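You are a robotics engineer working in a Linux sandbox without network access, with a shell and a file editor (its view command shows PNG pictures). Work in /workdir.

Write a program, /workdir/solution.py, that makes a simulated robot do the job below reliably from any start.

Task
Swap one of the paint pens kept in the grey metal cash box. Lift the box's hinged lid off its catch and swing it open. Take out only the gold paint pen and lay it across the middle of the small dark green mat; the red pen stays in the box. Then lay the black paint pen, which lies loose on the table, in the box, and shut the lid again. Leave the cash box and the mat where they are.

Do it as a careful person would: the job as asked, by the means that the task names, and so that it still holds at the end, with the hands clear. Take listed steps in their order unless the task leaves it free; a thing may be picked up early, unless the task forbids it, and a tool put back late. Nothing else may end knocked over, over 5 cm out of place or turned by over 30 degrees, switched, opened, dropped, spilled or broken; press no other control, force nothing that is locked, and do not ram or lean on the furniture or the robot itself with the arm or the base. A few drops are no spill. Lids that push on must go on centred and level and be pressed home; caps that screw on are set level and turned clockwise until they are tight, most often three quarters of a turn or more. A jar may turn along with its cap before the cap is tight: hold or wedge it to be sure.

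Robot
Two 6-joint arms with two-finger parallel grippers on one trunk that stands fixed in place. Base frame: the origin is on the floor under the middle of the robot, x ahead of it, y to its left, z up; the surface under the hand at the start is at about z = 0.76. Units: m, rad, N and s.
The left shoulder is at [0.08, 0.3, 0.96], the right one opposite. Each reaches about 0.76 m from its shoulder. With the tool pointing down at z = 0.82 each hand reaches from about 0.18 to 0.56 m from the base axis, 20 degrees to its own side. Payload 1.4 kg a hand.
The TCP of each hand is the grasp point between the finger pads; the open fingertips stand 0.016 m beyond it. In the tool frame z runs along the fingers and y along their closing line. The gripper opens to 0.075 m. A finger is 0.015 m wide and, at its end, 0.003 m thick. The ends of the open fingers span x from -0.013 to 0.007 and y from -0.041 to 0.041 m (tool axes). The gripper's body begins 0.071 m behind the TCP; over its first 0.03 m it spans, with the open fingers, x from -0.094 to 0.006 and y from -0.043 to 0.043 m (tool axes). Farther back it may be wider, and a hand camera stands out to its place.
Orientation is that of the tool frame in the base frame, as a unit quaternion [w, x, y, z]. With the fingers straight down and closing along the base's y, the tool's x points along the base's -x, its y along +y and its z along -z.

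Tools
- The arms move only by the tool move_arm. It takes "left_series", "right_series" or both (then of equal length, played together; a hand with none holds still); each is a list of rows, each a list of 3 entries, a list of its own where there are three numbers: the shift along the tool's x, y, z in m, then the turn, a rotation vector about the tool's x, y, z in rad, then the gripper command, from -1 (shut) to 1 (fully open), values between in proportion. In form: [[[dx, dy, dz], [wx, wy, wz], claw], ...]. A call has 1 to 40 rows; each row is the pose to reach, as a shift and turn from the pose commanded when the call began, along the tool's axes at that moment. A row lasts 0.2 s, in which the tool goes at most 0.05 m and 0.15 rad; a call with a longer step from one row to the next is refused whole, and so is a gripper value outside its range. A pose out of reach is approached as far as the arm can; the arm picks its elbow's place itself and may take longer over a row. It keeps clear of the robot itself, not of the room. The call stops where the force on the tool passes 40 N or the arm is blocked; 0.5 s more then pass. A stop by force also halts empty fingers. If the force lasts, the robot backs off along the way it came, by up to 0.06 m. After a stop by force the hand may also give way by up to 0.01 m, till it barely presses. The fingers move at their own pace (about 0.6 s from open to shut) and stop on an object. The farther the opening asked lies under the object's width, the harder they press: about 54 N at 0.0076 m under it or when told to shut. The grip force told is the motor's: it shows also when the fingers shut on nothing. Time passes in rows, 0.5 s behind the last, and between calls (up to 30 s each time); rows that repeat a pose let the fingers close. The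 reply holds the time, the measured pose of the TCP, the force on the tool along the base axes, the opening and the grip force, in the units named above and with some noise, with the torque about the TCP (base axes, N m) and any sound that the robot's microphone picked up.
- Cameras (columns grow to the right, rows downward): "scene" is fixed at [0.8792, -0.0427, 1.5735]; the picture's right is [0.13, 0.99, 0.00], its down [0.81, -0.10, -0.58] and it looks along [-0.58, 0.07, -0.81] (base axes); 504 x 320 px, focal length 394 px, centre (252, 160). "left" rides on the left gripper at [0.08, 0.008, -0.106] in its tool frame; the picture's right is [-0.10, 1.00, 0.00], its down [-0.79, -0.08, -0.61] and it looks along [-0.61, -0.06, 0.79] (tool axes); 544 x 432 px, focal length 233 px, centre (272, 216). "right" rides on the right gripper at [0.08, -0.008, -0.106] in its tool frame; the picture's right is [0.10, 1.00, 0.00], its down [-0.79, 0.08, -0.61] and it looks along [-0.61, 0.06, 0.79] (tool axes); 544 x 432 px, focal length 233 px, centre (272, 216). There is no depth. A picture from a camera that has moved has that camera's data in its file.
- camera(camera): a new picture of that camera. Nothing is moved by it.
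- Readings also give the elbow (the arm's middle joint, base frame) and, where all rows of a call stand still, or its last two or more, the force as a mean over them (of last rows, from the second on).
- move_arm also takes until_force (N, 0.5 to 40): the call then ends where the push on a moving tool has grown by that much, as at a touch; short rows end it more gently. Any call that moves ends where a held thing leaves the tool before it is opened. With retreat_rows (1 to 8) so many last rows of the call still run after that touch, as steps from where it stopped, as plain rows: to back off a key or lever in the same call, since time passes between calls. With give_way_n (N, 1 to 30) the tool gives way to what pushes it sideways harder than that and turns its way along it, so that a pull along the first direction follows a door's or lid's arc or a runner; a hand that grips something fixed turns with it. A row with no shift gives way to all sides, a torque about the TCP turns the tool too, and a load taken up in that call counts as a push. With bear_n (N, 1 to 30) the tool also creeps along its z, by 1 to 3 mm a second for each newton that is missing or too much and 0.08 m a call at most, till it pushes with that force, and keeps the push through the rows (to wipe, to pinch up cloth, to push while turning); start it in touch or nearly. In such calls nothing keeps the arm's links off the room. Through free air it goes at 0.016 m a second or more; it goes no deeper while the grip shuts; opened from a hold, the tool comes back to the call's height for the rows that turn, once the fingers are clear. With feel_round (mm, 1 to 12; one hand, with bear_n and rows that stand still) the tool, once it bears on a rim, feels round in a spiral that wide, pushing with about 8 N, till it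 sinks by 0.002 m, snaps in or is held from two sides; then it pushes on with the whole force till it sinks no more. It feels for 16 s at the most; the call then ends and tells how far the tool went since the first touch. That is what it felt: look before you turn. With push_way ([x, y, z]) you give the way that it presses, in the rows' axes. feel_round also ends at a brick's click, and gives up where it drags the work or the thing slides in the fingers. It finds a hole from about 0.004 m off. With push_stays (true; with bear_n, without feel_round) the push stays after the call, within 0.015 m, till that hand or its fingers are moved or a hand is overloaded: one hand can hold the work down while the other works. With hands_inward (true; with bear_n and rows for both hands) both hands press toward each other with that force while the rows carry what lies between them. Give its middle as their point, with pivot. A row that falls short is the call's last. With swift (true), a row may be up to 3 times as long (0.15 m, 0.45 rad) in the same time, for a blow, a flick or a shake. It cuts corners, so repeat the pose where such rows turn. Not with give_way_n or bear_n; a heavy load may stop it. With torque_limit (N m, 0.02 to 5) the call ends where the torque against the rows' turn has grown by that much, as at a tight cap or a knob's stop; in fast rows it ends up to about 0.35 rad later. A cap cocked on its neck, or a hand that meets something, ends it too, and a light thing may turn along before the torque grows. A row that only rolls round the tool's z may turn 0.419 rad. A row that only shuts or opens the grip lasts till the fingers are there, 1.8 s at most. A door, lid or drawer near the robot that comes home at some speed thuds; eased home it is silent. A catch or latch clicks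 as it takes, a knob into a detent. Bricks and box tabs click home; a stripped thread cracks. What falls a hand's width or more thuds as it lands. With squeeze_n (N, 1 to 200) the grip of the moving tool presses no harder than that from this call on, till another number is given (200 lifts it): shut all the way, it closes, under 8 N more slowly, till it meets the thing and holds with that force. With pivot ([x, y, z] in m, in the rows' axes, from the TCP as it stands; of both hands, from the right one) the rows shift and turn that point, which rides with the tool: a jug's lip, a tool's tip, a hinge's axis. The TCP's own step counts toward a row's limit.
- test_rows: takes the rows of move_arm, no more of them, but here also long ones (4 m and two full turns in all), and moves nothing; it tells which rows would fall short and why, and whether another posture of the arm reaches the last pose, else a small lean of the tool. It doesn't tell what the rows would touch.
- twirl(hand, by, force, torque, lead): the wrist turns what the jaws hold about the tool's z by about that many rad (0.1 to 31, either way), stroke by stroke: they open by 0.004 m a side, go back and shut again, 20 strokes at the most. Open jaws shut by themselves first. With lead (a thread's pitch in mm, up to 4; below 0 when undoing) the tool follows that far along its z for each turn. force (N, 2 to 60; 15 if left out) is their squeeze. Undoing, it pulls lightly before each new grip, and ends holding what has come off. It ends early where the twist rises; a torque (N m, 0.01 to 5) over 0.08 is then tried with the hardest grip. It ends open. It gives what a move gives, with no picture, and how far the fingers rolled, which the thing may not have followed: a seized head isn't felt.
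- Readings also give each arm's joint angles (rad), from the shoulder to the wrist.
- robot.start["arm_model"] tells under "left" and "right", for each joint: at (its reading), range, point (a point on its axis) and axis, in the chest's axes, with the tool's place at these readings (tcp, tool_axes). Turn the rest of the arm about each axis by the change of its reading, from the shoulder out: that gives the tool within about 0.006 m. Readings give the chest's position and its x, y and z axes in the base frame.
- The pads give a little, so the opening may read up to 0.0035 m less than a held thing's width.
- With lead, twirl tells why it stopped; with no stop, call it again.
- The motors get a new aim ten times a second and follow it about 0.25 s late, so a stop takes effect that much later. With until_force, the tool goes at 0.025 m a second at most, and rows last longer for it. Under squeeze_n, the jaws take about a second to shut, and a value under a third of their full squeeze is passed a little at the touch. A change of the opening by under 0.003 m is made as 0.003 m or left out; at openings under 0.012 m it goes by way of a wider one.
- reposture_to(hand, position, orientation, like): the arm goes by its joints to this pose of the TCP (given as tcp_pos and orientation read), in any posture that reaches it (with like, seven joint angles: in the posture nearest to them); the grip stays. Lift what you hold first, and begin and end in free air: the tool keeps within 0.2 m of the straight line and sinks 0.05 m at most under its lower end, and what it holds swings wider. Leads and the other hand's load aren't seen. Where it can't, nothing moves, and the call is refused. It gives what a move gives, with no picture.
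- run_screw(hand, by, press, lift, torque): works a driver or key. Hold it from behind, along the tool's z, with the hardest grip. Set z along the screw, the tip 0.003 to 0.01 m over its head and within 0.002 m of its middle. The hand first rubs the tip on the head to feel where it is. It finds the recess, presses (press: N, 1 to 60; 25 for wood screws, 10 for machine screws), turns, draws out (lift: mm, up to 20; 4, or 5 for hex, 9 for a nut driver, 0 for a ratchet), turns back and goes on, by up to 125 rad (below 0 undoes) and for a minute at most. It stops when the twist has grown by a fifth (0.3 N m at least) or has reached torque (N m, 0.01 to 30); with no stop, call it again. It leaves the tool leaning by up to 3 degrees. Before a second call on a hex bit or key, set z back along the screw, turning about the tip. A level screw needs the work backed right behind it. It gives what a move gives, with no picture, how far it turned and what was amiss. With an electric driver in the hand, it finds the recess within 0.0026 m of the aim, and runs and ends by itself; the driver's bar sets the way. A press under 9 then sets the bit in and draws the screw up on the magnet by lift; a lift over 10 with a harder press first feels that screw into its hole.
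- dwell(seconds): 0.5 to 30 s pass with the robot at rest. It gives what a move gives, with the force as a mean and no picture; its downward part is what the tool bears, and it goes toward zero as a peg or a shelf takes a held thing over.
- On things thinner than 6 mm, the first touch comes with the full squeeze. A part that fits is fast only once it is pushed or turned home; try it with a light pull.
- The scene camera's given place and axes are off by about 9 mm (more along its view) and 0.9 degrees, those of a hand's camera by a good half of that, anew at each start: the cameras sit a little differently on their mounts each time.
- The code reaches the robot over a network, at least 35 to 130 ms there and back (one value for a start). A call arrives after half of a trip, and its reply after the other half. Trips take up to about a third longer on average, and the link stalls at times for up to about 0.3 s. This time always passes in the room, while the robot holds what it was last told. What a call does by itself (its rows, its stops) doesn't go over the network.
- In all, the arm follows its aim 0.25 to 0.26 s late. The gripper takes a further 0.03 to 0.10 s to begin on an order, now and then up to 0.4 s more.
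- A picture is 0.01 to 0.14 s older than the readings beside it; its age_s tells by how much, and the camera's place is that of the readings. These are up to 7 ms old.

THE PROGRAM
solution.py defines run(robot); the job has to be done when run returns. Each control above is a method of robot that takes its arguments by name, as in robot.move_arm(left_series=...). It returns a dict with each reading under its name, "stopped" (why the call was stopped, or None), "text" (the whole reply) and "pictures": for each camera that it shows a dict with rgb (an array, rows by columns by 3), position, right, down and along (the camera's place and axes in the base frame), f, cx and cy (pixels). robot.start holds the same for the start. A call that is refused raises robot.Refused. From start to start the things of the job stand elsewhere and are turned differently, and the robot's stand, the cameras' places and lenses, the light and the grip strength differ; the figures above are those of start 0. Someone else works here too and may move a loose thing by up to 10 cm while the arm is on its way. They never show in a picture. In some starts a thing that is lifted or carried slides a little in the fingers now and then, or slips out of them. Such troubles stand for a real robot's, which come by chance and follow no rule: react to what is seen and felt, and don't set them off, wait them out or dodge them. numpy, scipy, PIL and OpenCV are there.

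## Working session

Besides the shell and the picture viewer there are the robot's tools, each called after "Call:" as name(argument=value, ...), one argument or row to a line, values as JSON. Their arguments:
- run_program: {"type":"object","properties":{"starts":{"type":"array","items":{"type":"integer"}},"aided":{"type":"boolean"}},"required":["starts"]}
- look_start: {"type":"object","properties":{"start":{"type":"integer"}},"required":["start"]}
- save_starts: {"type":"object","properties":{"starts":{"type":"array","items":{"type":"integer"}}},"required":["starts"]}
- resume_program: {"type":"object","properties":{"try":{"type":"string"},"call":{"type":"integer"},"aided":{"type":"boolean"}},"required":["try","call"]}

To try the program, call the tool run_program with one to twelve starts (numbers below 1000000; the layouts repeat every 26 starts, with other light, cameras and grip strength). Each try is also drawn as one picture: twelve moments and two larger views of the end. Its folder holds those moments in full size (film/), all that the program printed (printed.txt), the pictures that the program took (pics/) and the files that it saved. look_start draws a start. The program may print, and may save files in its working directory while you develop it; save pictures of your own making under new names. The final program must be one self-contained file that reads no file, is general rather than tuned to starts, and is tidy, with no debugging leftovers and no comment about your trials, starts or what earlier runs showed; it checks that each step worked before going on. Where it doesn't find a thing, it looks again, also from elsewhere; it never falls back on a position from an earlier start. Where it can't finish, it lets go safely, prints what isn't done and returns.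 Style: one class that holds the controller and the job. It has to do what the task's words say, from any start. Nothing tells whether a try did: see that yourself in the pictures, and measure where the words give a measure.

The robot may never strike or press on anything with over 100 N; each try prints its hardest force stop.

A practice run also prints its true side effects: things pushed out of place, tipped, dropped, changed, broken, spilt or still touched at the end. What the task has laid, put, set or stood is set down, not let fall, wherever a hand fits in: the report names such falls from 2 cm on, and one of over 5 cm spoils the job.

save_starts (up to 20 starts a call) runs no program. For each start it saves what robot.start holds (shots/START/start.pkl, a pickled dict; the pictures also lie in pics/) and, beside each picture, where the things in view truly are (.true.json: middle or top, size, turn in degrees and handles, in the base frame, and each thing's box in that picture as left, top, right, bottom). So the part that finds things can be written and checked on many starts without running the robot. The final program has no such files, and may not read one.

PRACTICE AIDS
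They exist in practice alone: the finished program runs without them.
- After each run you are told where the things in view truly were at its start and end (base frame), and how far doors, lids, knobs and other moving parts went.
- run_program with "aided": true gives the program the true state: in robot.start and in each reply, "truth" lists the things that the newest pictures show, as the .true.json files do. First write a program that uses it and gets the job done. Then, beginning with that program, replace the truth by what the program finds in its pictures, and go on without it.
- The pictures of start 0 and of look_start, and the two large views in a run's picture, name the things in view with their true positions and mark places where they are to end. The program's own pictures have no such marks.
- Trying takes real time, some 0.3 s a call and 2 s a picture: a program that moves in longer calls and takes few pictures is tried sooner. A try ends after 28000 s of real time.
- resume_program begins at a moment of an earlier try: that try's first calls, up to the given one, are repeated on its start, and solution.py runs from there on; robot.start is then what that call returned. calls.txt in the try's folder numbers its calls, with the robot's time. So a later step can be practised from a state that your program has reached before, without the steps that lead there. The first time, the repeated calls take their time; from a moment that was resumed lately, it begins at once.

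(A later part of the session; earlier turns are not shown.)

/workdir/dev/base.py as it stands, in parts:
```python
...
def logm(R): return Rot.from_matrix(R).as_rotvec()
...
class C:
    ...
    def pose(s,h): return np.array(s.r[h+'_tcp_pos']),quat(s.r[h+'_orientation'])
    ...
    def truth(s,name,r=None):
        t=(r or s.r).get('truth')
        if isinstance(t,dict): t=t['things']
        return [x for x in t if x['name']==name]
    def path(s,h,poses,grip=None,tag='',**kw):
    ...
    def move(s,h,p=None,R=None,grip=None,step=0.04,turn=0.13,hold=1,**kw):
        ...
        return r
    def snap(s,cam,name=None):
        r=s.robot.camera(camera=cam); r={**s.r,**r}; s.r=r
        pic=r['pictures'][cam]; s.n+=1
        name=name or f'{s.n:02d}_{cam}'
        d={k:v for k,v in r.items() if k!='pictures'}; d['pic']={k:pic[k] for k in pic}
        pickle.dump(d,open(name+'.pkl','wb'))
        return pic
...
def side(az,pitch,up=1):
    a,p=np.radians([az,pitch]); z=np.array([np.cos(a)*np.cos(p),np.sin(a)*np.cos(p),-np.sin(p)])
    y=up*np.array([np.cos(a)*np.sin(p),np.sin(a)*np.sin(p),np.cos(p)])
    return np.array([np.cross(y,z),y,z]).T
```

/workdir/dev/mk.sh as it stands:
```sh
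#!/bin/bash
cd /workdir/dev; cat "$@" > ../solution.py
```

Call:
run_program(
  starts=[20],
  aided=true,
)

```text
start 20: the program ran to its end; ended at 12 s after 15 calls; force stops 0; side effects: none; picture: runs/010_start20/film.png
truly, at the start (base frame, m): cash box lid middle [0.47, 0.148, 0.836], turned to -0.0 degrees (shut 0.0, open 105.0); small craft mat middle [0.457, -0.002, 0.761], turned -88.0 degrees; paint pen middle [0.336, -0.03, 0.766], turned -90.0 degrees; cash box middle [0.47, 0.15, 0.786], turned 0.0 degrees; ribbon offcut middle [0.64, -0.317, 0.762]; tape backing middle [0.627, -0.193, 0.76], its own corners [[0.63, -0.166, 0.76], [0.603, -0.18, 0.76], [0.624, -0.219, 0.76], [0.651, -0.205, 0.76]], 100% lying open; tape backing middle [0.574, -0.086, 0.76], its own corners [[0.61, -0.066, 0.76], [0.536, -0.07, 0.76], [0.538, -0.106, 0.76], [0.613, -0.102, 0.76]], 100% lying open; paint pen cap middle [0.283, -0.031, 0.766], turned -90.0 degrees; soap box middle [0.665, -0.506, 0.79], turned -164.0 degrees; 50 dollar hang tag middle [0.402, 0.637, 0.76], turned -177.0 degrees; packed bath pouf middle [0.646, 0.567, 0.815], turned -86.0 degrees; body mist bottle middle [0.7, 0.509, 0.855], turned -85.0 degrees; curling ribbon coil middle [0.732, 0.188, 0.772]; fern gift bow middle [0.653, 0.541, 0.986], turned -88.0 degrees; curling ribbon middle [0.735, 0.185, 0.763]; 25 dollar hang tag middle [0.288, 0.637, 0.76], turned 177.0 degrees
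truly, at the end (base frame, m): cash box lid middle [0.47, 0.148, 0.836], turned to -0.0 degrees (shut 0.0, open 105.0); small craft mat middle [0.457, -0.002, 0.761], turned -88.0 degrees; tape backing middle [0.574, -0.086, 0.76], its own corners [[0.61, -0.066, 0.76], [0.536, -0.07, 0.76], [0.538, -0.106, 0.76], [0.613, -0.102, 0.76]], 100% lying open; tape roll middle [0.661, 0.02, 0.769], turned -90.0 degrees; cash box middle [0.47, 0.15, 0.786], turned 0.0 degrees; 25 dollar price card middle [0.7, 0.077, 0.761], its own corners [[0.693, 0.127, 0.76], [0.66, 0.045, 0.76], [0.707, 0.026, 0.76], [0.741, 0.108, 0.76]], 100% lying open; 35 dollar price card middle [0.705, 0.072, 0.762], its own corners [[0.693, 0.121, 0.761], [0.669, 0.036, 0.761], [0.718, 0.022, 0.76], [0.742, 0.107, 0.761]], 100% lying open; 50 dollar price card middle [0.71, 0.066, 0.762], its own corners [[0.694, 0.115, 0.762], [0.676, 0.028, 0.761], [0.726, 0.018, 0.76], [0.744, 0.105, 0.761]], 100% lying open; leaflet middle [0.726, -0.096, 0.761], its own corners [[0.816, -0.077, 0.76], [0.678, -0.018, 0.76], [0.637, -0.115, 0.76], [0.774, -0.174, 0.76]], 100% lying open; leaflet middle [0.728, -0.1, 0.762], its own corners [[0.819, -0.089, 0.761], [0.687, -0.018, 0.761], [0.637, -0.111, 0.761], [0.769, -0.182, 0.761]], 100% lying open; cellophane sleeve middle [0.724, -0.112, 0.76], its own corners [[0.84, -0.097, 0.76], [0.672, -0.008, 0.76], [0.608, -0.127, 0.76], [0.776, -0.216, 0.76]], 100% lying open; tape backing middle [0.627, -0.193, 0.76], its own corners [[0.63, -0.166, 0.76], [0.603, -0.18, 0.76], [0.624, -0.219, 0.76], [0.651, -0.205, 0.76]], 100% lying open; curling ribbon coil middle [0.776, 0.107, 0.779]; curling ribbon coil middle [0.732, 0.188, 0.772]; curling ribbon middle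 [0.735, 0.185, 0.763]; packed bath pouf middle [0.869, 0.036, 0.814], turned -93.0 degrees
truly, parts that move: cash box lid turns from 0 (shut) to 105 (open) degrees: -0 at the start, -0 to -0 on the way, -0 at the end
a r p [ 0.4724 -0.0318  0.8858] e [ 2.4 -1.8  5.8] r [-0.2 -0.8 -0.5] F [0.1, -1.1, 2.1] g 0.0 41.7  lid -0.0 box ([0.47, 0.15, 0.786], 0.0, 0)
a r p [ 0.4687 -0.0033  0.8209] e [-1.3 -3.3  0.9] r [-0.4  0.2 -0.7] F [-2.8, -0.7, 2.1] g 0.0 41.7  lid -0.0 box ([0.47, 0.15, 0.786], 0.0, 0)
a r p [0.4989 0.0234 0.8178] e [-1.1 -1.6  5.8] r [ 0.3 -1.   0. ] F [-3.5, -1.7, 2.5] g 0.0 41.1  lid -0.0 box ([0.47, 0.15, 0.786], 0.0, 0)
a r p [0.4985 0.0221 0.8028] e [-1.5 -2.9 -9.2] r [-0.8  0.9  0.1] F [0.4, -0.1, -1.9] g 0.0 41.7  lid -0.0 box ([0.47, 0.15, 0.786], 0.0, 0)
a r p [0.479  0.0261 0.8169] e [-1.   1.1  4.9] r [ 0.2 -0.4 -0. ] F [-3.3, -0.9, 2.7] g 0.0261 0.1  lid -0.0 box ([0.47, 0.15, 0.786], 0.0, 0)
a r p [0.5395 0.0206 0.8166] e [-0.5  0.6  4.6] r [ 0.  -0.3 -0.4] F [-5.0, -1.3, 2.6] g 0.0751 0.2  lid -0.0 box ([0.47, 0.15, 0.786], 0.0, 0)
```

```bash
cd /workdir/dev; cat > crop.py <<'E'
import sys,pickle,numpy as np,cv2
def load(f):
    return pickle.load(open(f,'rb'))['pic']['rgb'] if f.endswith('pkl') else cv2.imread(f)[...,::-1]
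def crop(f,x0,y0,x1,y1,S,g=0.6):
    im=cv2.resize(load(f)[y0:y1,x0:x1],None,fx=S,fy=S,interpolation=cv2.INTER_CUBIC)
    return np.clip(255*(im/255.)**g,0,255).astype(np.uint8)
def save(ims,cols,out='/workdir/pics/v.png'):
    h=max(i.shape[0] for i in ims); w=max(i.shape[1] for i in ims)
    W=np.zeros((h*((len(ims)+cols-1)//cols),w*cols,3),np.uint8)
    for k,i in enumerate(ims): W[(k//cols)*h:(k//cols)*h+i.shape[0],(k%cols)*w:(k%cols)*w+i.shape[1]]=i
    cv2.imwrite(out,W[...,::-1])
E
python3 -c "
from crop import *
import glob
fs=sorted(glob.glob('../runs/010_start20/*_right.pkl'))
save([crop(f,0,0,544,432,1) for f in fs],3)
"
```

```text
(no output)
```

View /workdir/pics/v.png

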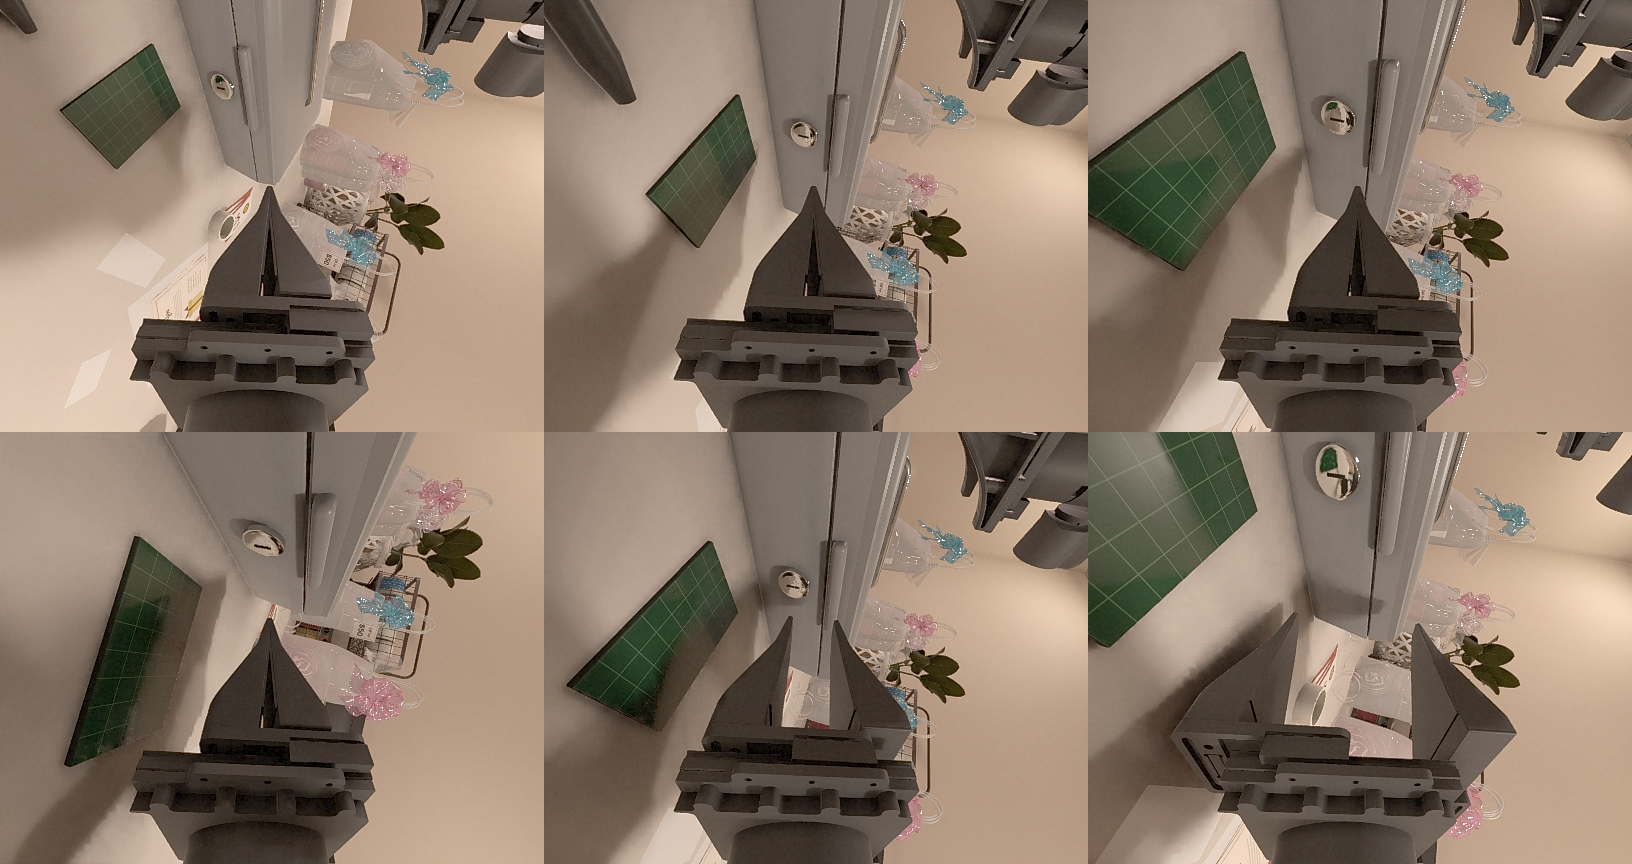

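```bash
cd /workdir/dev; python3 -c "
from crop import *
import glob
fs=sorted(glob.glob('../runs/010_start20/*_right.pkl'))
save([crop(fs[2],200,40,360,220,3.2),crop(fs[3],200,40,360,220,3.2),crop(fs[5],200,0,360,180,3.2)],3)
"
```

```text
(no output)
```

View /workdir/pics/v.png

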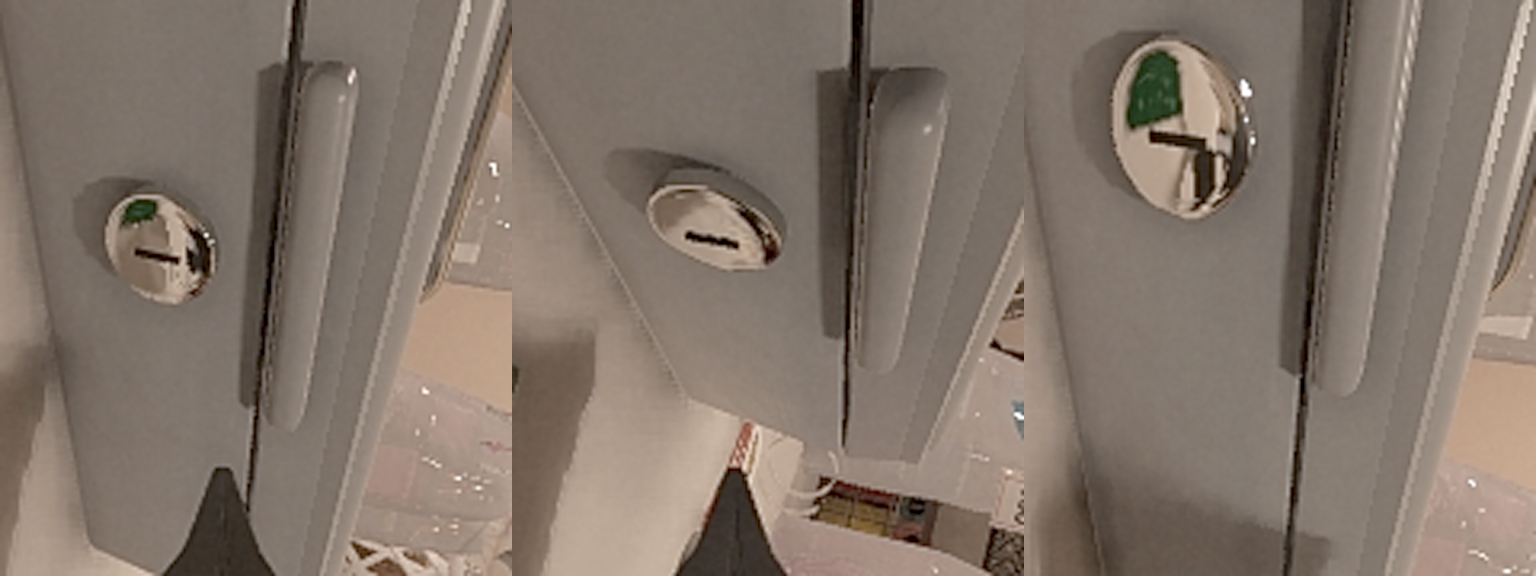

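```bash
cd /workdir/dev; python3 - <<'E'
s=open('base.py').read()
s=s.replace("    def snap(s","""    def settle(s,h,p,R,tol=0.001,n=6,tag='',**kw):
        p=np.array(p,float)
        s.move(h,p,R,**kw)
        for i in range(n):
            pm,Rm=s.pose(h)
            if np.linalg.norm(pm-p)<tol: break
            pc,Rc=s.cmd[h]
            s.move(h,pc+(p-pm),R@Rm.T@Rc,hold=0)
        pm,Rm=s.pose(h)
        if tag: print(tag,'settled',i,((pm-p)*1000).round(1),np.degrees(logm(Rm@R.T)).round(1))
    def snap(s""")
open('base.py','w').write(s)
E
cat > e7.py <<'E'
def run(robot):
    c=C(robot)
    b=np.array(c.truth('cash box')[0]['centre'])
    h='right'
    R=side(85,10)
    c.move(h,[0.40,-0.27,0.92],grip=-1)
    c.move(h,[b[0],b[1]-0.18,0.88],side(70,25))
    tip=np.array([b[0],b[1]-0.10,0.811])
    off=R@[-0.003,0,0.016]
    c.settle(h,tip-off,R,tag='pre'); c.snap(h)
    pc,Rc=c.cmd[h]
    for k in range(1,7):
        c.move(h,pc+[0,0.005*k,0],Rc,tag='in')
    c.snap(h)
    for g in(-0.8,-0.65,-0.5,-0.3,0):
        c.move(h,grip=g,hold=4,tag=f'g{g}'); c.snap(h)
    c.snap('scene'); c.move(h,tag='end')
E
./mk.sh base.py e7.py; python3 -m py_compile ../solution.py
```

```text
(no output)
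```

Call:
run_program(
  starts=[10],
  aided=true,
)

```text
start 10: the program ran to its end; ended at 23 s after 25 calls; force stops 0; side effects: cash box lid is still touched; pen does not stay where it was left; picture: runs/011_start10/film.png
truly, at the start (base frame, m): cash box lid middle [0.47, 0.048, 0.836], turned to -0.0 degrees (shut 0.0, open 105.0); small craft mat middle [0.414, -0.207, 0.761], turned -32.0 degrees; paint pen middle [0.336, -0.13, 0.766], turned -90.0 degrees; paint pen cap middle [0.283, -0.131, 0.766], turned -90.0 degrees; tape backing middle [0.574, -0.186, 0.76], its own corners [[0.61, -0.166, 0.76], [0.536, -0.17, 0.76], [0.538, -0.206, 0.76], [0.613, -0.202, 0.76]], 100% lying open; tape backing middle [0.627, -0.293, 0.76], its own corners [[0.63, -0.266, 0.76], [0.603, -0.28, 0.76], [0.624, -0.319, 0.76], [0.651, -0.305, 0.76]], 100% lying open; 50 dollar hang tag middle [0.402, 0.537, 0.76], turned -177.0 degrees; 35 dollar hang tag middle [0.345, 0.537, 0.76], turned 180.0 degrees; cash box middle [0.47, 0.05, 0.786], turned 0.0 degrees; packed bath pouf middle [0.646, 0.467, 0.815], turned -86.0 degrees; fern gift bow middle [0.653, 0.441, 0.986], turned -88.0 degrees; fern gift bag middle [0.686, 0.451, 0.861]; bottle cap middle [0.694, 0.484, 0.914], turned -83.0 degrees; shower gel bottle middle [0.694, 0.484, 0.837], turned -83.0 degrees; cellophane sleeve middle [0.724, -0.212, 0.76], its own corners [[0.84, -0.197, 0.76], [0.672, -0.108, 0.76], [0.608, -0.227, 0.76], [0.776, -0.316, 0.76]], 100% lying open; tape roll middle [0.661, -0.08, 0.769], turned -90.0 degrees
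truly, at the end (base frame, m): cash box lid middle [0.472, 0.063, 0.838], turned to 0.1 degrees (shut 0.0, open 105.0); small craft mat middle [0.414, -0.207, 0.761], turned -32.0 degrees; paint pen middle [0.336, -0.13, 0.766], turned -90.0 degrees; cash box middle [0.471, 0.064, 0.788], turned 0.0 degrees; tape backing middle [0.574, -0.186, 0.76], its own corners [[0.61, -0.166, 0.76], [0.536, -0.17, 0.76], [0.538, -0.206, 0.76], [0.613, -0.202, 0.76]], 100% lying open; tape roll middle [0.661, -0.08, 0.769], turned -90.0 degrees; paint pen cap middle [0.283, -0.131, 0.766], turned -90.0 degrees; 50 dollar hang tag middle [0.402, 0.537, 0.76], turned -177.0 degrees; 35 dollar hang tag middle [0.345, 0.537, 0.76], turned 180.0 degrees; packed bath pouf middle [0.646, 0.467, 0.815], turned -86.0 degrees; leaflet middle [0.726, -0.196, 0.761], its own corners [[0.816, -0.177, 0.76], [0.678, -0.118, 0.76], [0.637, -0.215, 0.76], [0.774, -0.274, 0.76]], 100% lying open; leaflet middle [0.728, -0.2, 0.762], its own corners [[0.819, -0.189, 0.761], [0.687, -0.118, 0.761], [0.637, -0.211, 0.761], [0.769, -0.282, 0.761]], 100% lying open; cellophane sleeve middle [0.724, -0.212, 0.76], its own corners [[0.84, -0.197, 0.76], [0.672, -0.108, 0.76], [0.608, -0.227, 0.76], [0.776, -0.316, 0.76]], 100% lying open; fern gift bow middle [0.653, 0.441, 0.986], turned -88.0 degrees; fern gift bag middle [0.686, 0.451, 0.861]; bottle cap middle [0.694, 0.484, 0.914], turned -83.0 degrees
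truly, parts that move: cash box lid turns from 0 (shut) to 105 (open) degrees: -0 at the start, -0 to 0.1 on the way, 0.1 at the end
pre settled 2 [-0.2  0.4  0.1] [ 0.2 -0.2  0.2]
in r p [ 0.4637 -0.06    0.8148] e [ 0.7 -1.6  2.7] r [ 0.  -0.4 -0.2] F [-3.1, -2.1, 2.3] g 0.0 44.2  lid -0.0 box ([0.47, 0.05, 0.786], 0.0, 0)
in r p [ 0.4628 -0.055   0.8146] e [-0.2 -1.6  2.5] r [ 0.1 -0.2  0.1] F [-1.7, -1.9, 3.1] g 0.0 44.1  lid -0.0 box ([0.47, 0.05, 0.786], 0.0, 0)
in r p [ 0.4627 -0.0517  0.815 ] e [-0.3 -3.3  2.9] r [ 0.3 -0.1  0.1] F [-2.6, -2.7, 2.8] g 0.0 43.7  lid -0.0 box ([0.47, 0.05, 0.786], 0.0, 0)
in r p [ 0.4633 -0.0494  0.8154] e [ 0.3 -6.   3.3] r [ 0.3  0.1 -0.1] F [-2.5, -3.8, 2.4] g 0.0 43.6  lid -0.0 box ([0.471, 0.052, 0.786], 0.0, 0)
in r p [ 0.4629 -0.0439  0.8155] e [-0.1 -5.5  3.4] r [ 0.4 -0.   0.2] F [-4.1, -3.2, 1.8] g 0.0 44.1  lid -0.0 box ([0.471, 0.058, 0.786], -1.0, 0)
in r p [ 0.4634 -0.0398  0.8156] e [ 0.4 -6.4  3.5] r [0.3 0.1 0. ] F [-3.3, -3.4, 2.9] g 0.0 43.6  lid -0.0 box ([0.471, 0.062, 0.786], 0.0, 0)
g-0.8 r p [ 0.4645 -0.0409  0.8122] e [ 1.5 -7.5  0.1] r [-0.3  0.5 -0.6] F [-0.3, -1.2, -0.8] g 0.0079 0.0  lid -0.0 box ([0.472, 0.063, 0.786], 0.0, 0)
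g-0.65 r p [ 0.4642 -0.0412  0.8098] e [ 1.2 -7.8 -2.3] r [-0.6  0.4 -1. ] F [-0.8, -1.1, -1.0] g 0.0128 0.0  lid -0.0 box ([0.472, 0.063, 0.786], 0.0, 0)
g-0.5 r p [ 0.4632 -0.0413  0.8072] e [ 0.2 -7.9 -4.9] r [-0.7  1.1 -1. ] F [-0.7, -1.0, -1.1] g 0.0187 0.0  lid -0.0 box ([0.472, 0.063, 0.786], 0.0, 0)
g-0.3 r p [ 0.463  -0.0415  0.8046] e [-0.  -8.1 -7.5] r [-1.1  1.4 -1.4] F [-0.6, -1.1, -3.0] g 0.0262 0.0  lid 0.1 box ([0.472, 0.064, 0.787], 0.0, 0)
g0 r p [ 0.4624 -0.0417  0.8028] e [-0.6 -8.3 -9.3] r [-1.5  1.7 -1.4] F [-1.1, -1.4, -2.5] g 0.0367 0.1  lid 0.1 box ([0.472, 0.064, 0.788], 0.0, 1)
end r p [ 0.4624 -0.0418  0.8027] e [-0.6 -8.4 -9.4] r [-1.5  1.7 -1.4] F [-1.0, -1.0, -2.8] g 0.0367 0.0  lid 0.1 box ([0.471, 0.064, 0.788], 0.0, 1)
```

```bash
cd /workdir/dev; python3 -c "
from crop import *
import glob
fs=sorted(glob.glob('../runs/011_start10/*_right.pkl'))
save([crop(f,200,110,340,240,3.5,0.5) for f in fs[:6]],3)
"
```

```text
(no output)
```

View /workdir/pics/v.png

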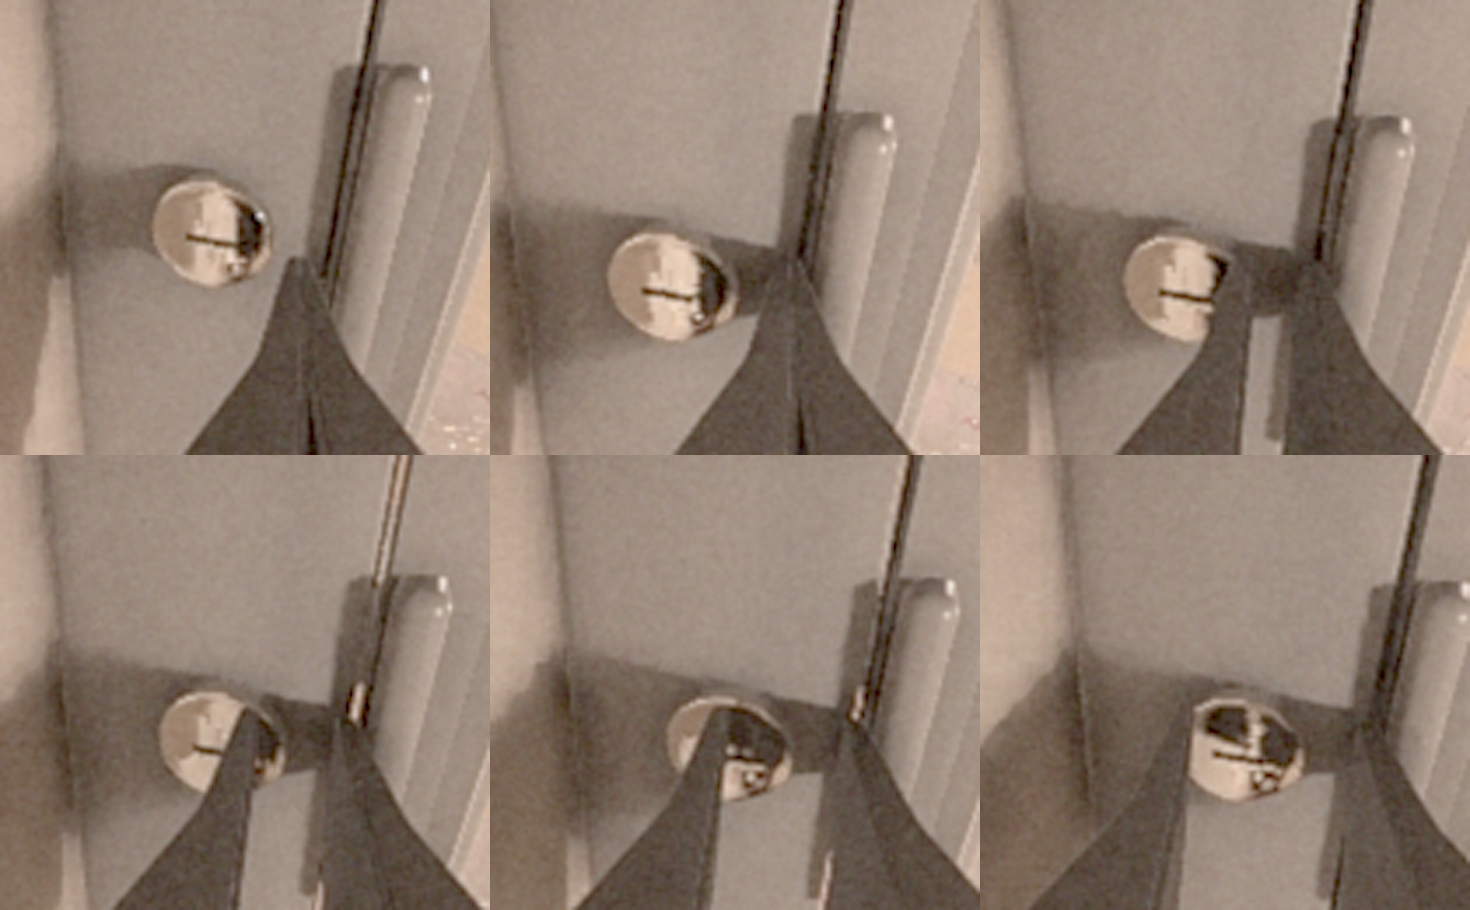

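```bash
cd /workdir/dev; cat > e8.py <<'E'
def run(robot):
    c=C(robot)
    b=np.array(c.truth('cash box')[0]['centre'])
    h='right'
    R=side(88,12)
    c.move(h,[0.40,-0.27,0.92],grip=-1)
    c.move(h,[b[0],b[1]-0.18,0.88],side(70,25))
    off=R@[-0.003,0,0.016]
    for name,z in(('wall',0.776),('lock',0.793),('gap',0.807),('lip',0.818),('lidwall',0.828),('lock',0.791),('wall',0.776)):
        c.snap(h); b=np.array(c.truth('cash box')[0]['centre'])
        if z<0.78: R=side(88,25)
        else: R=side(88,12)
        off=R@[-0.003,0,0.016]
        tip=np.array([b[0],b[1]-0.102,z])
        c.settle(h,tip-off,R)
        pc,Rc=c.cmd[h]
        for k in range(1,12):
            c.move(h,pc+[0,0.004*k,0],Rc)
            b2=np.array(c.truth('cash box')[0]['centre'])
            if b2[1]>b[1]+0.0015: break
        p,Rm=c.pose(h)
        print(name,(p+Rm@[-0.003,0,0.016]-[b2[0],b2[1],0]).round(4),c.truth('cash box')[0]['yaw'],(p-c.cmd[h][0]).round(4))
        c.snap(h,name+str(z))
        c.move(h,pc,Rc)
E
./mk.sh base.py e8.py; python3 -m py_compile ../solution.py
```

```text
(no output)
```

Call:
run_program(
  starts=[10],
  aided=true,
)

```text
start 10: the program crashed; ended at 4 s after 3 calls; force stops 0; side effects: none; picture: runs/012_start10/film.png
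truly, at the start (base frame, m): cash box lid middle [0.47, 0.048, 0.836], turned to -0.0 degrees (shut 0.0, open 105.0); small craft mat middle [0.414, -0.207, 0.761], turned -32.0 degrees; paint pen middle [0.336, -0.13, 0.766], turned -90.0 degrees; paint pen cap middle [0.283, -0.131, 0.766], turned -90.0 degrees; tape backing middle [0.574, -0.186, 0.76], its own corners [[0.61, -0.166, 0.76], [0.536, -0.17, 0.76], [0.538, -0.206, 0.76], [0.613, -0.202, 0.76]], 100% lying open; tape backing middle [0.627, -0.293, 0.76], its own corners [[0.63, -0.266, 0.76], [0.603, -0.28, 0.76], [0.624, -0.319, 0.76], [0.651, -0.305, 0.76]], 100% lying open; 50 dollar hang tag middle [0.402, 0.537, 0.76], turned -177.0 degrees; 35 dollar hang tag middle [0.345, 0.537, 0.76], turned 180.0 degrees; cash box middle [0.47, 0.05, 0.786], turned 0.0 degrees; packed bath pouf middle [0.646, 0.467, 0.815], turned -86.0 degrees; fern gift bow middle [0.653, 0.441, 0.986], turned -88.0 degrees; fern gift bag middle [0.686, 0.451, 0.861]; bottle cap middle [0.694, 0.484, 0.914], turned -83.0 degrees; shower gel bottle middle [0.694, 0.484, 0.837], turned -83.0 degrees; cellophane sleeve middle [0.724, -0.212, 0.76], its own corners [[0.84, -0.197, 0.76], [0.672, -0.108, 0.76], [0.608, -0.227, 0.76], [0.776, -0.316, 0.76]], 100% lying open; tape roll middle [0.661, -0.08, 0.769], turned -90.0 degrees
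truly, at the end (base frame, m): cash box lid middle [0.47, 0.048, 0.836], turned to -0.0 degrees (shut 0.0, open 105.0); paint pen middle [0.436, 0.033, 0.77], turned -90.0 degrees; small craft mat middle [0.414, -0.207, 0.761], turned -32.0 degrees; paint pen middle [0.336, -0.13, 0.766], turned -90.0 degrees; cash box top [0.47, 0.05, 0.764], turned 0.0 degrees; tape backing middle [0.574, -0.186, 0.76], its own corners [[0.61, -0.166, 0.76], [0.536, -0.17, 0.76], [0.538, -0.206, 0.76], [0.613, -0.202, 0.76]], 100% lying open; cash box middle [0.47, 0.05, 0.786], turned 0.0 degrees; tape roll middle [0.661, -0.08, 0.769], turned -90.0 degrees; paint pen cap middle [0.283, -0.131, 0.766], turned -90.0 degrees; tape backing middle [0.627, -0.293, 0.76], its own corners [[0.63, -0.266, 0.76], [0.603, -0.28, 0.76], [0.624, -0.319, 0.76], [0.651, -0.305, 0.76]], 100% lying open; 50 dollar hang tag middle [0.402, 0.537, 0.76], turned -177.0 degrees; 25 dollar price card middle [0.7, -0.023, 0.761], its own corners [[0.693, 0.027, 0.76], [0.66, -0.055, 0.76], [0.707, -0.074, 0.76], [0.741, 0.008, 0.76]], 100% lying open; 35 dollar hang tag middle [0.345, 0.537, 0.76], turned 180.0 degrees; 35 dollar price card middle [0.705, -0.028, 0.762], its own corners [[0.693, 0.021, 0.761], [0.669, -0.064, 0.761], [0.718, -0.078, 0.76], [0.742, 0.007, 0.761]], 100% lying open; 50 dollar price card middle [0.71, -0.034, 0.762], its own corners [[0.694, 0.015, 0.762], [0.676, -0.072, 0.761], [0.726, -0.082, 0.76], [0.744, 0.005, 0.761]], 100% lying open; leaflet middle [0.726, -0.196, 0.761], its own corners [[0.816, -0.177, 0.76], [0.678, -0.118, 0.76], [0.637, -0.215, 0.76], [0.774, -0.274, 0.76]], 100% lying open
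truly, parts that move: cash box lid turns from 0 (shut) to 105 (open) degrees: -0 at the start, -0 to -0 on the way, -0 at the end
Traceback (most recent call last):
  File "solution.py", line 95, in run
    c.snap(h); b=np.array(c.truth('cash box')[0]['centre'])
                          ~~~~~~~~~~~~~~~~~~~~~~^^^^^^^^^^
KeyError: 'centre'
```

```bash
cd /workdir/dev; sed -i "s/if x\['name'\]==name\]/if x['name']==name and 'centre' in x]/" base.py; ./mk.sh base.py e8.py; python3 -c "
import pickle
print([x for x in pickle.load(open('../runs/012_start10/01_right.pkl','rb'))['truth'] if 'cash' in x['name']])"
```

```text
[{'name': 'cash box lid', 'centre': [0.47, 0.048, 0.836], 'handles': [[0.47, -0.037, 0.82]], 'moves': 'turns', 'axis': [-1.0, 0.0, 0.0], 'pivot': [0.47, 0.136, 0.814], 'now': -0.0, 'shut_open': [0.0, 105.0]}, {'name': 'cash box', 'top': [0.47, 0.05, 0.764], 'size': [0.229, 0.147], 'yaw': 0.0}, {'name': 'cash box', 'centre': [0.47, 0.05, 0.786], 'size': [0.25, 0.168, 0.053], 'yaw': 0.0, 'tilt': 0, 'foot_top_z': [0.76, 0.813]}]
```

Call:
run_program(
  starts=[10],
  aided=true,
)

```text
start 10: the program ran to its end; ended at 82 s after 100 calls; force stops 0; side effects: none; picture: runs/013_start10/film.png
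truly, at the start (base frame, m): cash box lid middle [0.47, 0.048, 0.836], turned to -0.0 degrees (shut 0.0, open 105.0); small craft mat middle [0.414, -0.207, 0.761], turned -32.0 degrees; paint pen middle [0.336, -0.13, 0.766], turned -90.0 degrees; paint pen cap middle [0.283, -0.131, 0.766], turned -90.0 degrees; tape backing middle [0.574, -0.186, 0.76], its own corners [[0.61, -0.166, 0.76], [0.536, -0.17, 0.76], [0.538, -0.206, 0.76], [0.613, -0.202, 0.76]], 100% lying open; tape backing middle [0.627, -0.293, 0.76], its own corners [[0.63, -0.266, 0.76], [0.603, -0.28, 0.76], [0.624, -0.319, 0.76], [0.651, -0.305, 0.76]], 100% lying open; 50 dollar hang tag middle [0.402, 0.537, 0.76], turned -177.0 degrees; 35 dollar hang tag middle [0.345, 0.537, 0.76], turned 180.0 degrees; cash box middle [0.47, 0.05, 0.786], turned 0.0 degrees; packed bath pouf middle [0.646, 0.467, 0.815], turned -86.0 degrees; fern gift bow middle [0.653, 0.441, 0.986], turned -88.0 degrees; fern gift bag middle [0.686, 0.451, 0.861]; bottle cap middle [0.694, 0.484, 0.914], turned -83.0 degrees; shower gel bottle middle [0.694, 0.484, 0.837], turned -83.0 degrees; cellophane sleeve middle [0.724, -0.212, 0.76], its own corners [[0.84, -0.197, 0.76], [0.672, -0.108, 0.76], [0.608, -0.227, 0.76], [0.776, -0.316, 0.76]], 100% lying open; tape roll middle [0.661, -0.08, 0.769], turned -90.0 degrees
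truly, at the end (base frame, m): cash box lid middle [0.472, 0.079, 0.836], turned to -0.0 degrees (shut 0.0, open 105.0); small craft mat middle [0.414, -0.207, 0.761], turned -32.0 degrees; paint pen middle [0.336, -0.13, 0.766], turned -90.0 degrees; cash box middle [0.472, 0.081, 0.786], turned 0.0 degrees; tape backing middle [0.574, -0.186, 0.76], its own corners [[0.61, -0.166, 0.76], [0.536, -0.17, 0.76], [0.538, -0.206, 0.76], [0.613, -0.202, 0.76]], 100% lying open; tape roll middle [0.661, -0.08, 0.769], turned -90.0 degrees; paint pen cap middle [0.283, -0.131, 0.766], turned -90.0 degrees; 50 dollar hang tag middle [0.402, 0.537, 0.76], turned -177.0 degrees; 35 dollar hang tag middle [0.345, 0.537, 0.76], turned 180.0 degrees; leaflet middle [0.726, -0.196, 0.761], its own corners [[0.816, -0.177, 0.76], [0.678, -0.118, 0.76], [0.637, -0.215, 0.76], [0.774, -0.274, 0.76]], 100% lying open; leaflet middle [0.728, -0.2, 0.762], its own corners [[0.819, -0.189, 0.761], [0.687, -0.118, 0.761], [0.637, -0.211, 0.761], [0.769, -0.282, 0.761]], 100% lying open; packed bath pouf middle [0.646, 0.467, 0.815], turned -86.0 degrees; cellophane sleeve middle [0.724, -0.212, 0.76], its own corners [[0.84, -0.197, 0.76], [0.672, -0.108, 0.76], [0.608, -0.227, 0.76], [0.776, -0.316, 0.76]], 100% lying open; fern gift bow middle [0.653, 0.441, 0.986], turned -88.0 degrees; fern gift bag middle [0.686, 0.451, 0.861]; fern gift bag front handle middle [0.671, 0.445, 1.003], turned -88.0 degrees
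truly, parts that move: cash box lid turns from 0 (shut) to 105 (open) degrees: -0 at the start, -0 to -0 on the way, -0 at the end
wall [-0.0004 -0.0803  0.775 ] -1.0 [ 0.0017 -0.0062  0.0011]
lock [-0.0007 -0.0837  0.796 ] -1.0 [ 0.0011 -0.0067  0.0046]
gap [ 0.003  -0.0858  0.8123] 0.0 [ 0.0001 -0.0065 -0.0028]
lip [-0.0007 -0.0913  0.823 ] 0.0 [ 0.0003 -0.0068 -0.0021]
lidwall [ 0.0003 -0.0816  0.8335] 0.0 [ 0.0004 -0.0077  0.0032]
lock [-0.0031 -0.0838  0.7918] 0.0 [ 0.0003 -0.008   0.0038]
wall [ 0.0035 -0.081   0.7796] 0.0 [-0.0005 -0.0078 -0.0037]
```

```bash
cd /workdir/dev; python3 -c "
from crop import *
R='../runs/013_start10/'
save([crop(R+f+'.pkl',210,130,330,240,3.2,0.5) for f in ['lock0.793','lock0.791','gap0.807','lip0.818']],4)
"
```

```text
(no output)
```

View /workdir/pics/v.png

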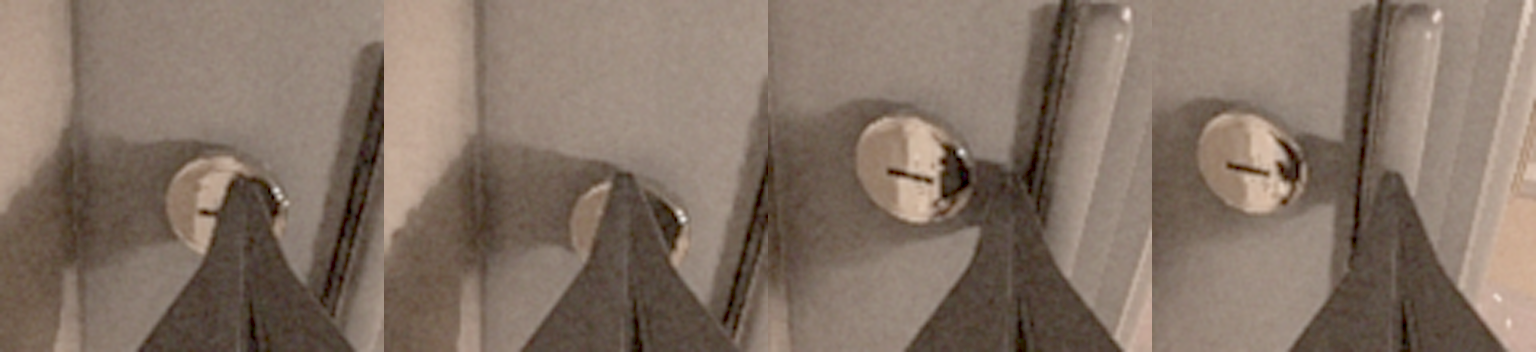

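```bash
cd /workdir/dev; cat > e7.py <<'E'
def run(robot):
    c=C(robot)
    b=np.array(c.truth('cash box')[0]['centre'])
    h='right'
    R=side(88,5)
    c.move(h,[0.40,-0.27,0.92],grip=-1)
    c.move(h,[b[0],b[1]-0.18,0.88],side(70,25))
    off=R@[-0.003,0,0.016]
    for y in(-0.10,-0.092,-0.086,-0.083):
        c.settle(h,np.array([b[0],b[1]+y,0.8075])-off,R,tag='pre',tol=0.0007); 
    c.snap(h)
    pc,Rc=c.cmd[h]
    for k in range(1,5):
        c.move(h,pc+[0,0.002*k,0],Rc,tag='in')
    c.snap(h)
    for g in(-0.85,-0.75,-0.65,-0.55,-0.4,0):
        c.move(h,grip=g,hold=4,tag=f'g{g}'); c.snap(h)
    c.snap('scene'); c.move(h,tag='end')
E
./mk.sh base.py e7.py; python3 -m py_compile ../solution.py
```

```text
(no output)
```

Call:
run_program(
  starts=[10],
  aided=true,
)

```text
start 10: the program ran to its end; ended at 40 s after 47 calls; force stops 0; side effects: cash box lid is still touched; picture: runs/014_start10/film.png
truly, at the start (base frame, m): cash box lid middle [0.47, 0.048, 0.836], turned to -0.0 degrees (shut 0.0, open 105.0); small craft mat middle [0.414, -0.207, 0.761], turned -32.0 degrees; paint pen middle [0.336, -0.13, 0.766], turned -90.0 degrees; paint pen cap middle [0.283, -0.131, 0.766], turned -90.0 degrees; tape backing middle [0.574, -0.186, 0.76], its own corners [[0.61, -0.166, 0.76], [0.536, -0.17, 0.76], [0.538, -0.206, 0.76], [0.613, -0.202, 0.76]], 100% lying open; tape backing middle [0.627, -0.293, 0.76], its own corners [[0.63, -0.266, 0.76], [0.603, -0.28, 0.76], [0.624, -0.319, 0.76], [0.651, -0.305, 0.76]], 100% lying open; 50 dollar hang tag middle [0.402, 0.537, 0.76], turned -177.0 degrees; 35 dollar hang tag middle [0.345, 0.537, 0.76], turned 180.0 degrees; cash box middle [0.47, 0.05, 0.786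], turned 0.0 degrees; packed bath pouf middle [0.646, 0.467, 0.815], turned -86.0 degrees; fern gift bow middle [0.653, 0.441, 0.986], turned -88.0 degrees; fern gift bag middle [0.686, 0.451, 0.861]; bottle cap middle [0.694, 0.484, 0.914], turned -83.0 degrees; shower gel bottle middle [0.694, 0.484, 0.837], turned -83.0 degrees; cellophane sleeve middle [0.724, -0.212, 0.76], its own corners [[0.84, -0.197, 0.76], [0.672, -0.108, 0.76], [0.608, -0.227, 0.76], [0.776, -0.316, 0.76]], 100% lying open; tape roll middle [0.661, -0.08, 0.769], turned -90.0 degrees
truly, at the end (base frame, m): cash box lid middle [0.47, 0.058, 0.838], turned to 0.1 degrees (shut 0.0, open 105.0); small craft mat middle [0.414, -0.207, 0.761], turned -32.0 degrees; paint pen middle [0.336, -0.13, 0.766], turned -90.0 degrees; cash box middle [0.47, 0.059, 0.788], turned -1.0 degrees; tape backing middle [0.574, -0.186, 0.76], its own corners [[0.61, -0.166, 0.76], [0.536, -0.17, 0.76], [0.538, -0.206, 0.76], [0.613, -0.202, 0.76]], 100% lying open; tape roll middle [0.661, -0.08, 0.769], turned -90.0 degrees; paint pen cap middle [0.283, -0.131, 0.766], turned -90.0 degrees; 50 dollar hang tag middle [0.402, 0.537, 0.76], turned -177.0 degrees; 35 dollar hang tag middle [0.345, 0.537, 0.76], turned 180.0 degrees; leaflet middle [0.726, -0.196, 0.761], its own corners [[0.816, -0.177, 0.76], [0.678, -0.118, 0.76], [0.637, -0.215, 0.76], [0.774, -0.274, 0.76]], 100% lying open; packed bath pouf middle [0.646, 0.467, 0.815], turned -86.0 degrees; leaflet middle [0.728, -0.2, 0.762], its own corners [[0.819, -0.189, 0.761], [0.687, -0.118, 0.761], [0.637, -0.211, 0.761], [0.769, -0.282, 0.761]], 100% lying open; cellophane sleeve middle [0.724, -0.212, 0.76], its own corners [[0.84, -0.197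, 0.76], [0.672, -0.108, 0.76], [0.608, -0.227, 0.76], [0.776, -0.316, 0.76]], 100% lying open; fern gift bow middle [0.653, 0.441, 0.986], turned -88.0 degrees; fern gift bag middle [0.686, 0.451, 0.861]; bottle cap middle [0.694, 0.484, 0.914], turned -83.0 degrees
truly, parts that move: cash box lid turns from 0 (shut) to 105 (open) degrees: -0 at the start, -0 to 0.1 on the way, 0.1 at the end
pre settled 5 [-3.1 -0.1 -5. ] [-0.3  1.   0.3]
pre settled 5 [0.4 0.8 0.8] [-0. -0. -0.]
pre settled 3 [ 0.2 -0.1  0. ] [-0.2  0.4 -0.1]
pre settled 5 [ 0.3  0.9 -0.7] [-0.  -0.1  0.1]
in r p [ 0.4667 -0.0478  0.8081] e [ 3.5 -5.6  2.9] r [ 0.1 -0.3 -0.6] F [-2.4, -1.9, 1.5] g 0.0 44.0  lid -0.0 box ([0.47, 0.054, 0.786], 0.0, 0)
in r p [ 0.4667 -0.0476  0.8081] e [ 3.5 -7.4  2.9] r [ 0.1 -0.3 -0.6] F [-2.5, -4.3, 2.8] g 0.0 44.1  lid -0.0 box ([0.47, 0.054, 0.786], 0.0, 0)
in r p [ 0.4655 -0.0441  0.8086] e [ 2.3 -5.9  3.4] r [ 0.2 -0.2 -0.2] F [-1.5, -3.4, 3.3] g 0.0 43.8  lid -0.0 box ([0.47, 0.057, 0.786], -1.0, 0)
in r p [ 0.4655 -0.0437  0.8085] e [ 2.3 -7.5  3.3] r [ 0.2  0.  -0.3] F [-2.1, -4.8, 2.9] g 0.0 44.0  lid -0.0 box ([0.47, 0.057, 0.786], -1.0, 0)
g-0.85 r p [ 0.4658 -0.0445  0.8085] e [ 2.6 -8.3  3.3] r [ 0.2 -0.1 -0.4] F [1.0, 0.2, 0.4] g 0.0059 0.0  lid -0.0 box ([0.47, 0.058, 0.786], -1.0, 0)
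g-0.75 r p [ 0.4659 -0.0446  0.8085] e [ 2.7 -8.4  3.3] r [ 0.2 -0.1 -0.4] F [-0.1, 0.3, 0.2] g 0.0099 0.1  lid -0.0 box ([0.47, 0.058, 0.786], -1.0, 0)
g-0.65 r p [ 0.4659 -0.0447  0.8082] e [ 2.7 -8.5  3. ] r [ 0.1 -0.1 -0.4] F [-0.2, -0.5, 0.7] g 0.013 0.1  lid -0.0 box ([0.47, 0.058, 0.786], -1.0, 0)
g-0.55 r p [ 0.4655 -0.0447  0.8063] e [ 2.3 -8.5  1.1] r [-0.2  0.1 -0.7] F [-1.1, -0.4, 0.6] g 0.0167 0.1  lid -0.0 box ([0.47, 0.059, 0.786], -1.0, 0)
g-0.4 r p [ 0.4645 -0.0449  0.8033] e [ 1.3 -8.7 -1.9] r [-0.2  0.9 -0.9] F [-2.6, -0.8, 1.6] g 0.0229 0.0  lid -0.0 box ([0.47, 0.059, 0.786], -1.0, 0)
g0 r p [ 0.4649 -0.0449  0.8007] e [ 1.7 -8.7 -4.5] r [-0.7  0.9 -1.2] F [-0.2, -1.2, -1.8] g 0.0374 0.1  lid 0.1 box ([0.47, 0.059, 0.788], -1.0, 1)
end r p [ 0.4649 -0.0449  0.8006] e [ 1.7 -8.7 -4.6] r [-0.7  0.9 -1.2] F [-0.2, -0.6, -2.8] g 0.0374 0.0  lid 0.1 box ([0.47, 0.059, 0.788], -1.0, 1)
```

```bash
cd /workdir/dev; python3 -c "
from crop import *
import glob
fs=sorted(glob.glob('../runs/014_start10/*_right.pkl'))
save([crop(f,215,140,325,230,3.5,0.45) for f in fs[:8]],4)
"
```

```text
(no output)
```

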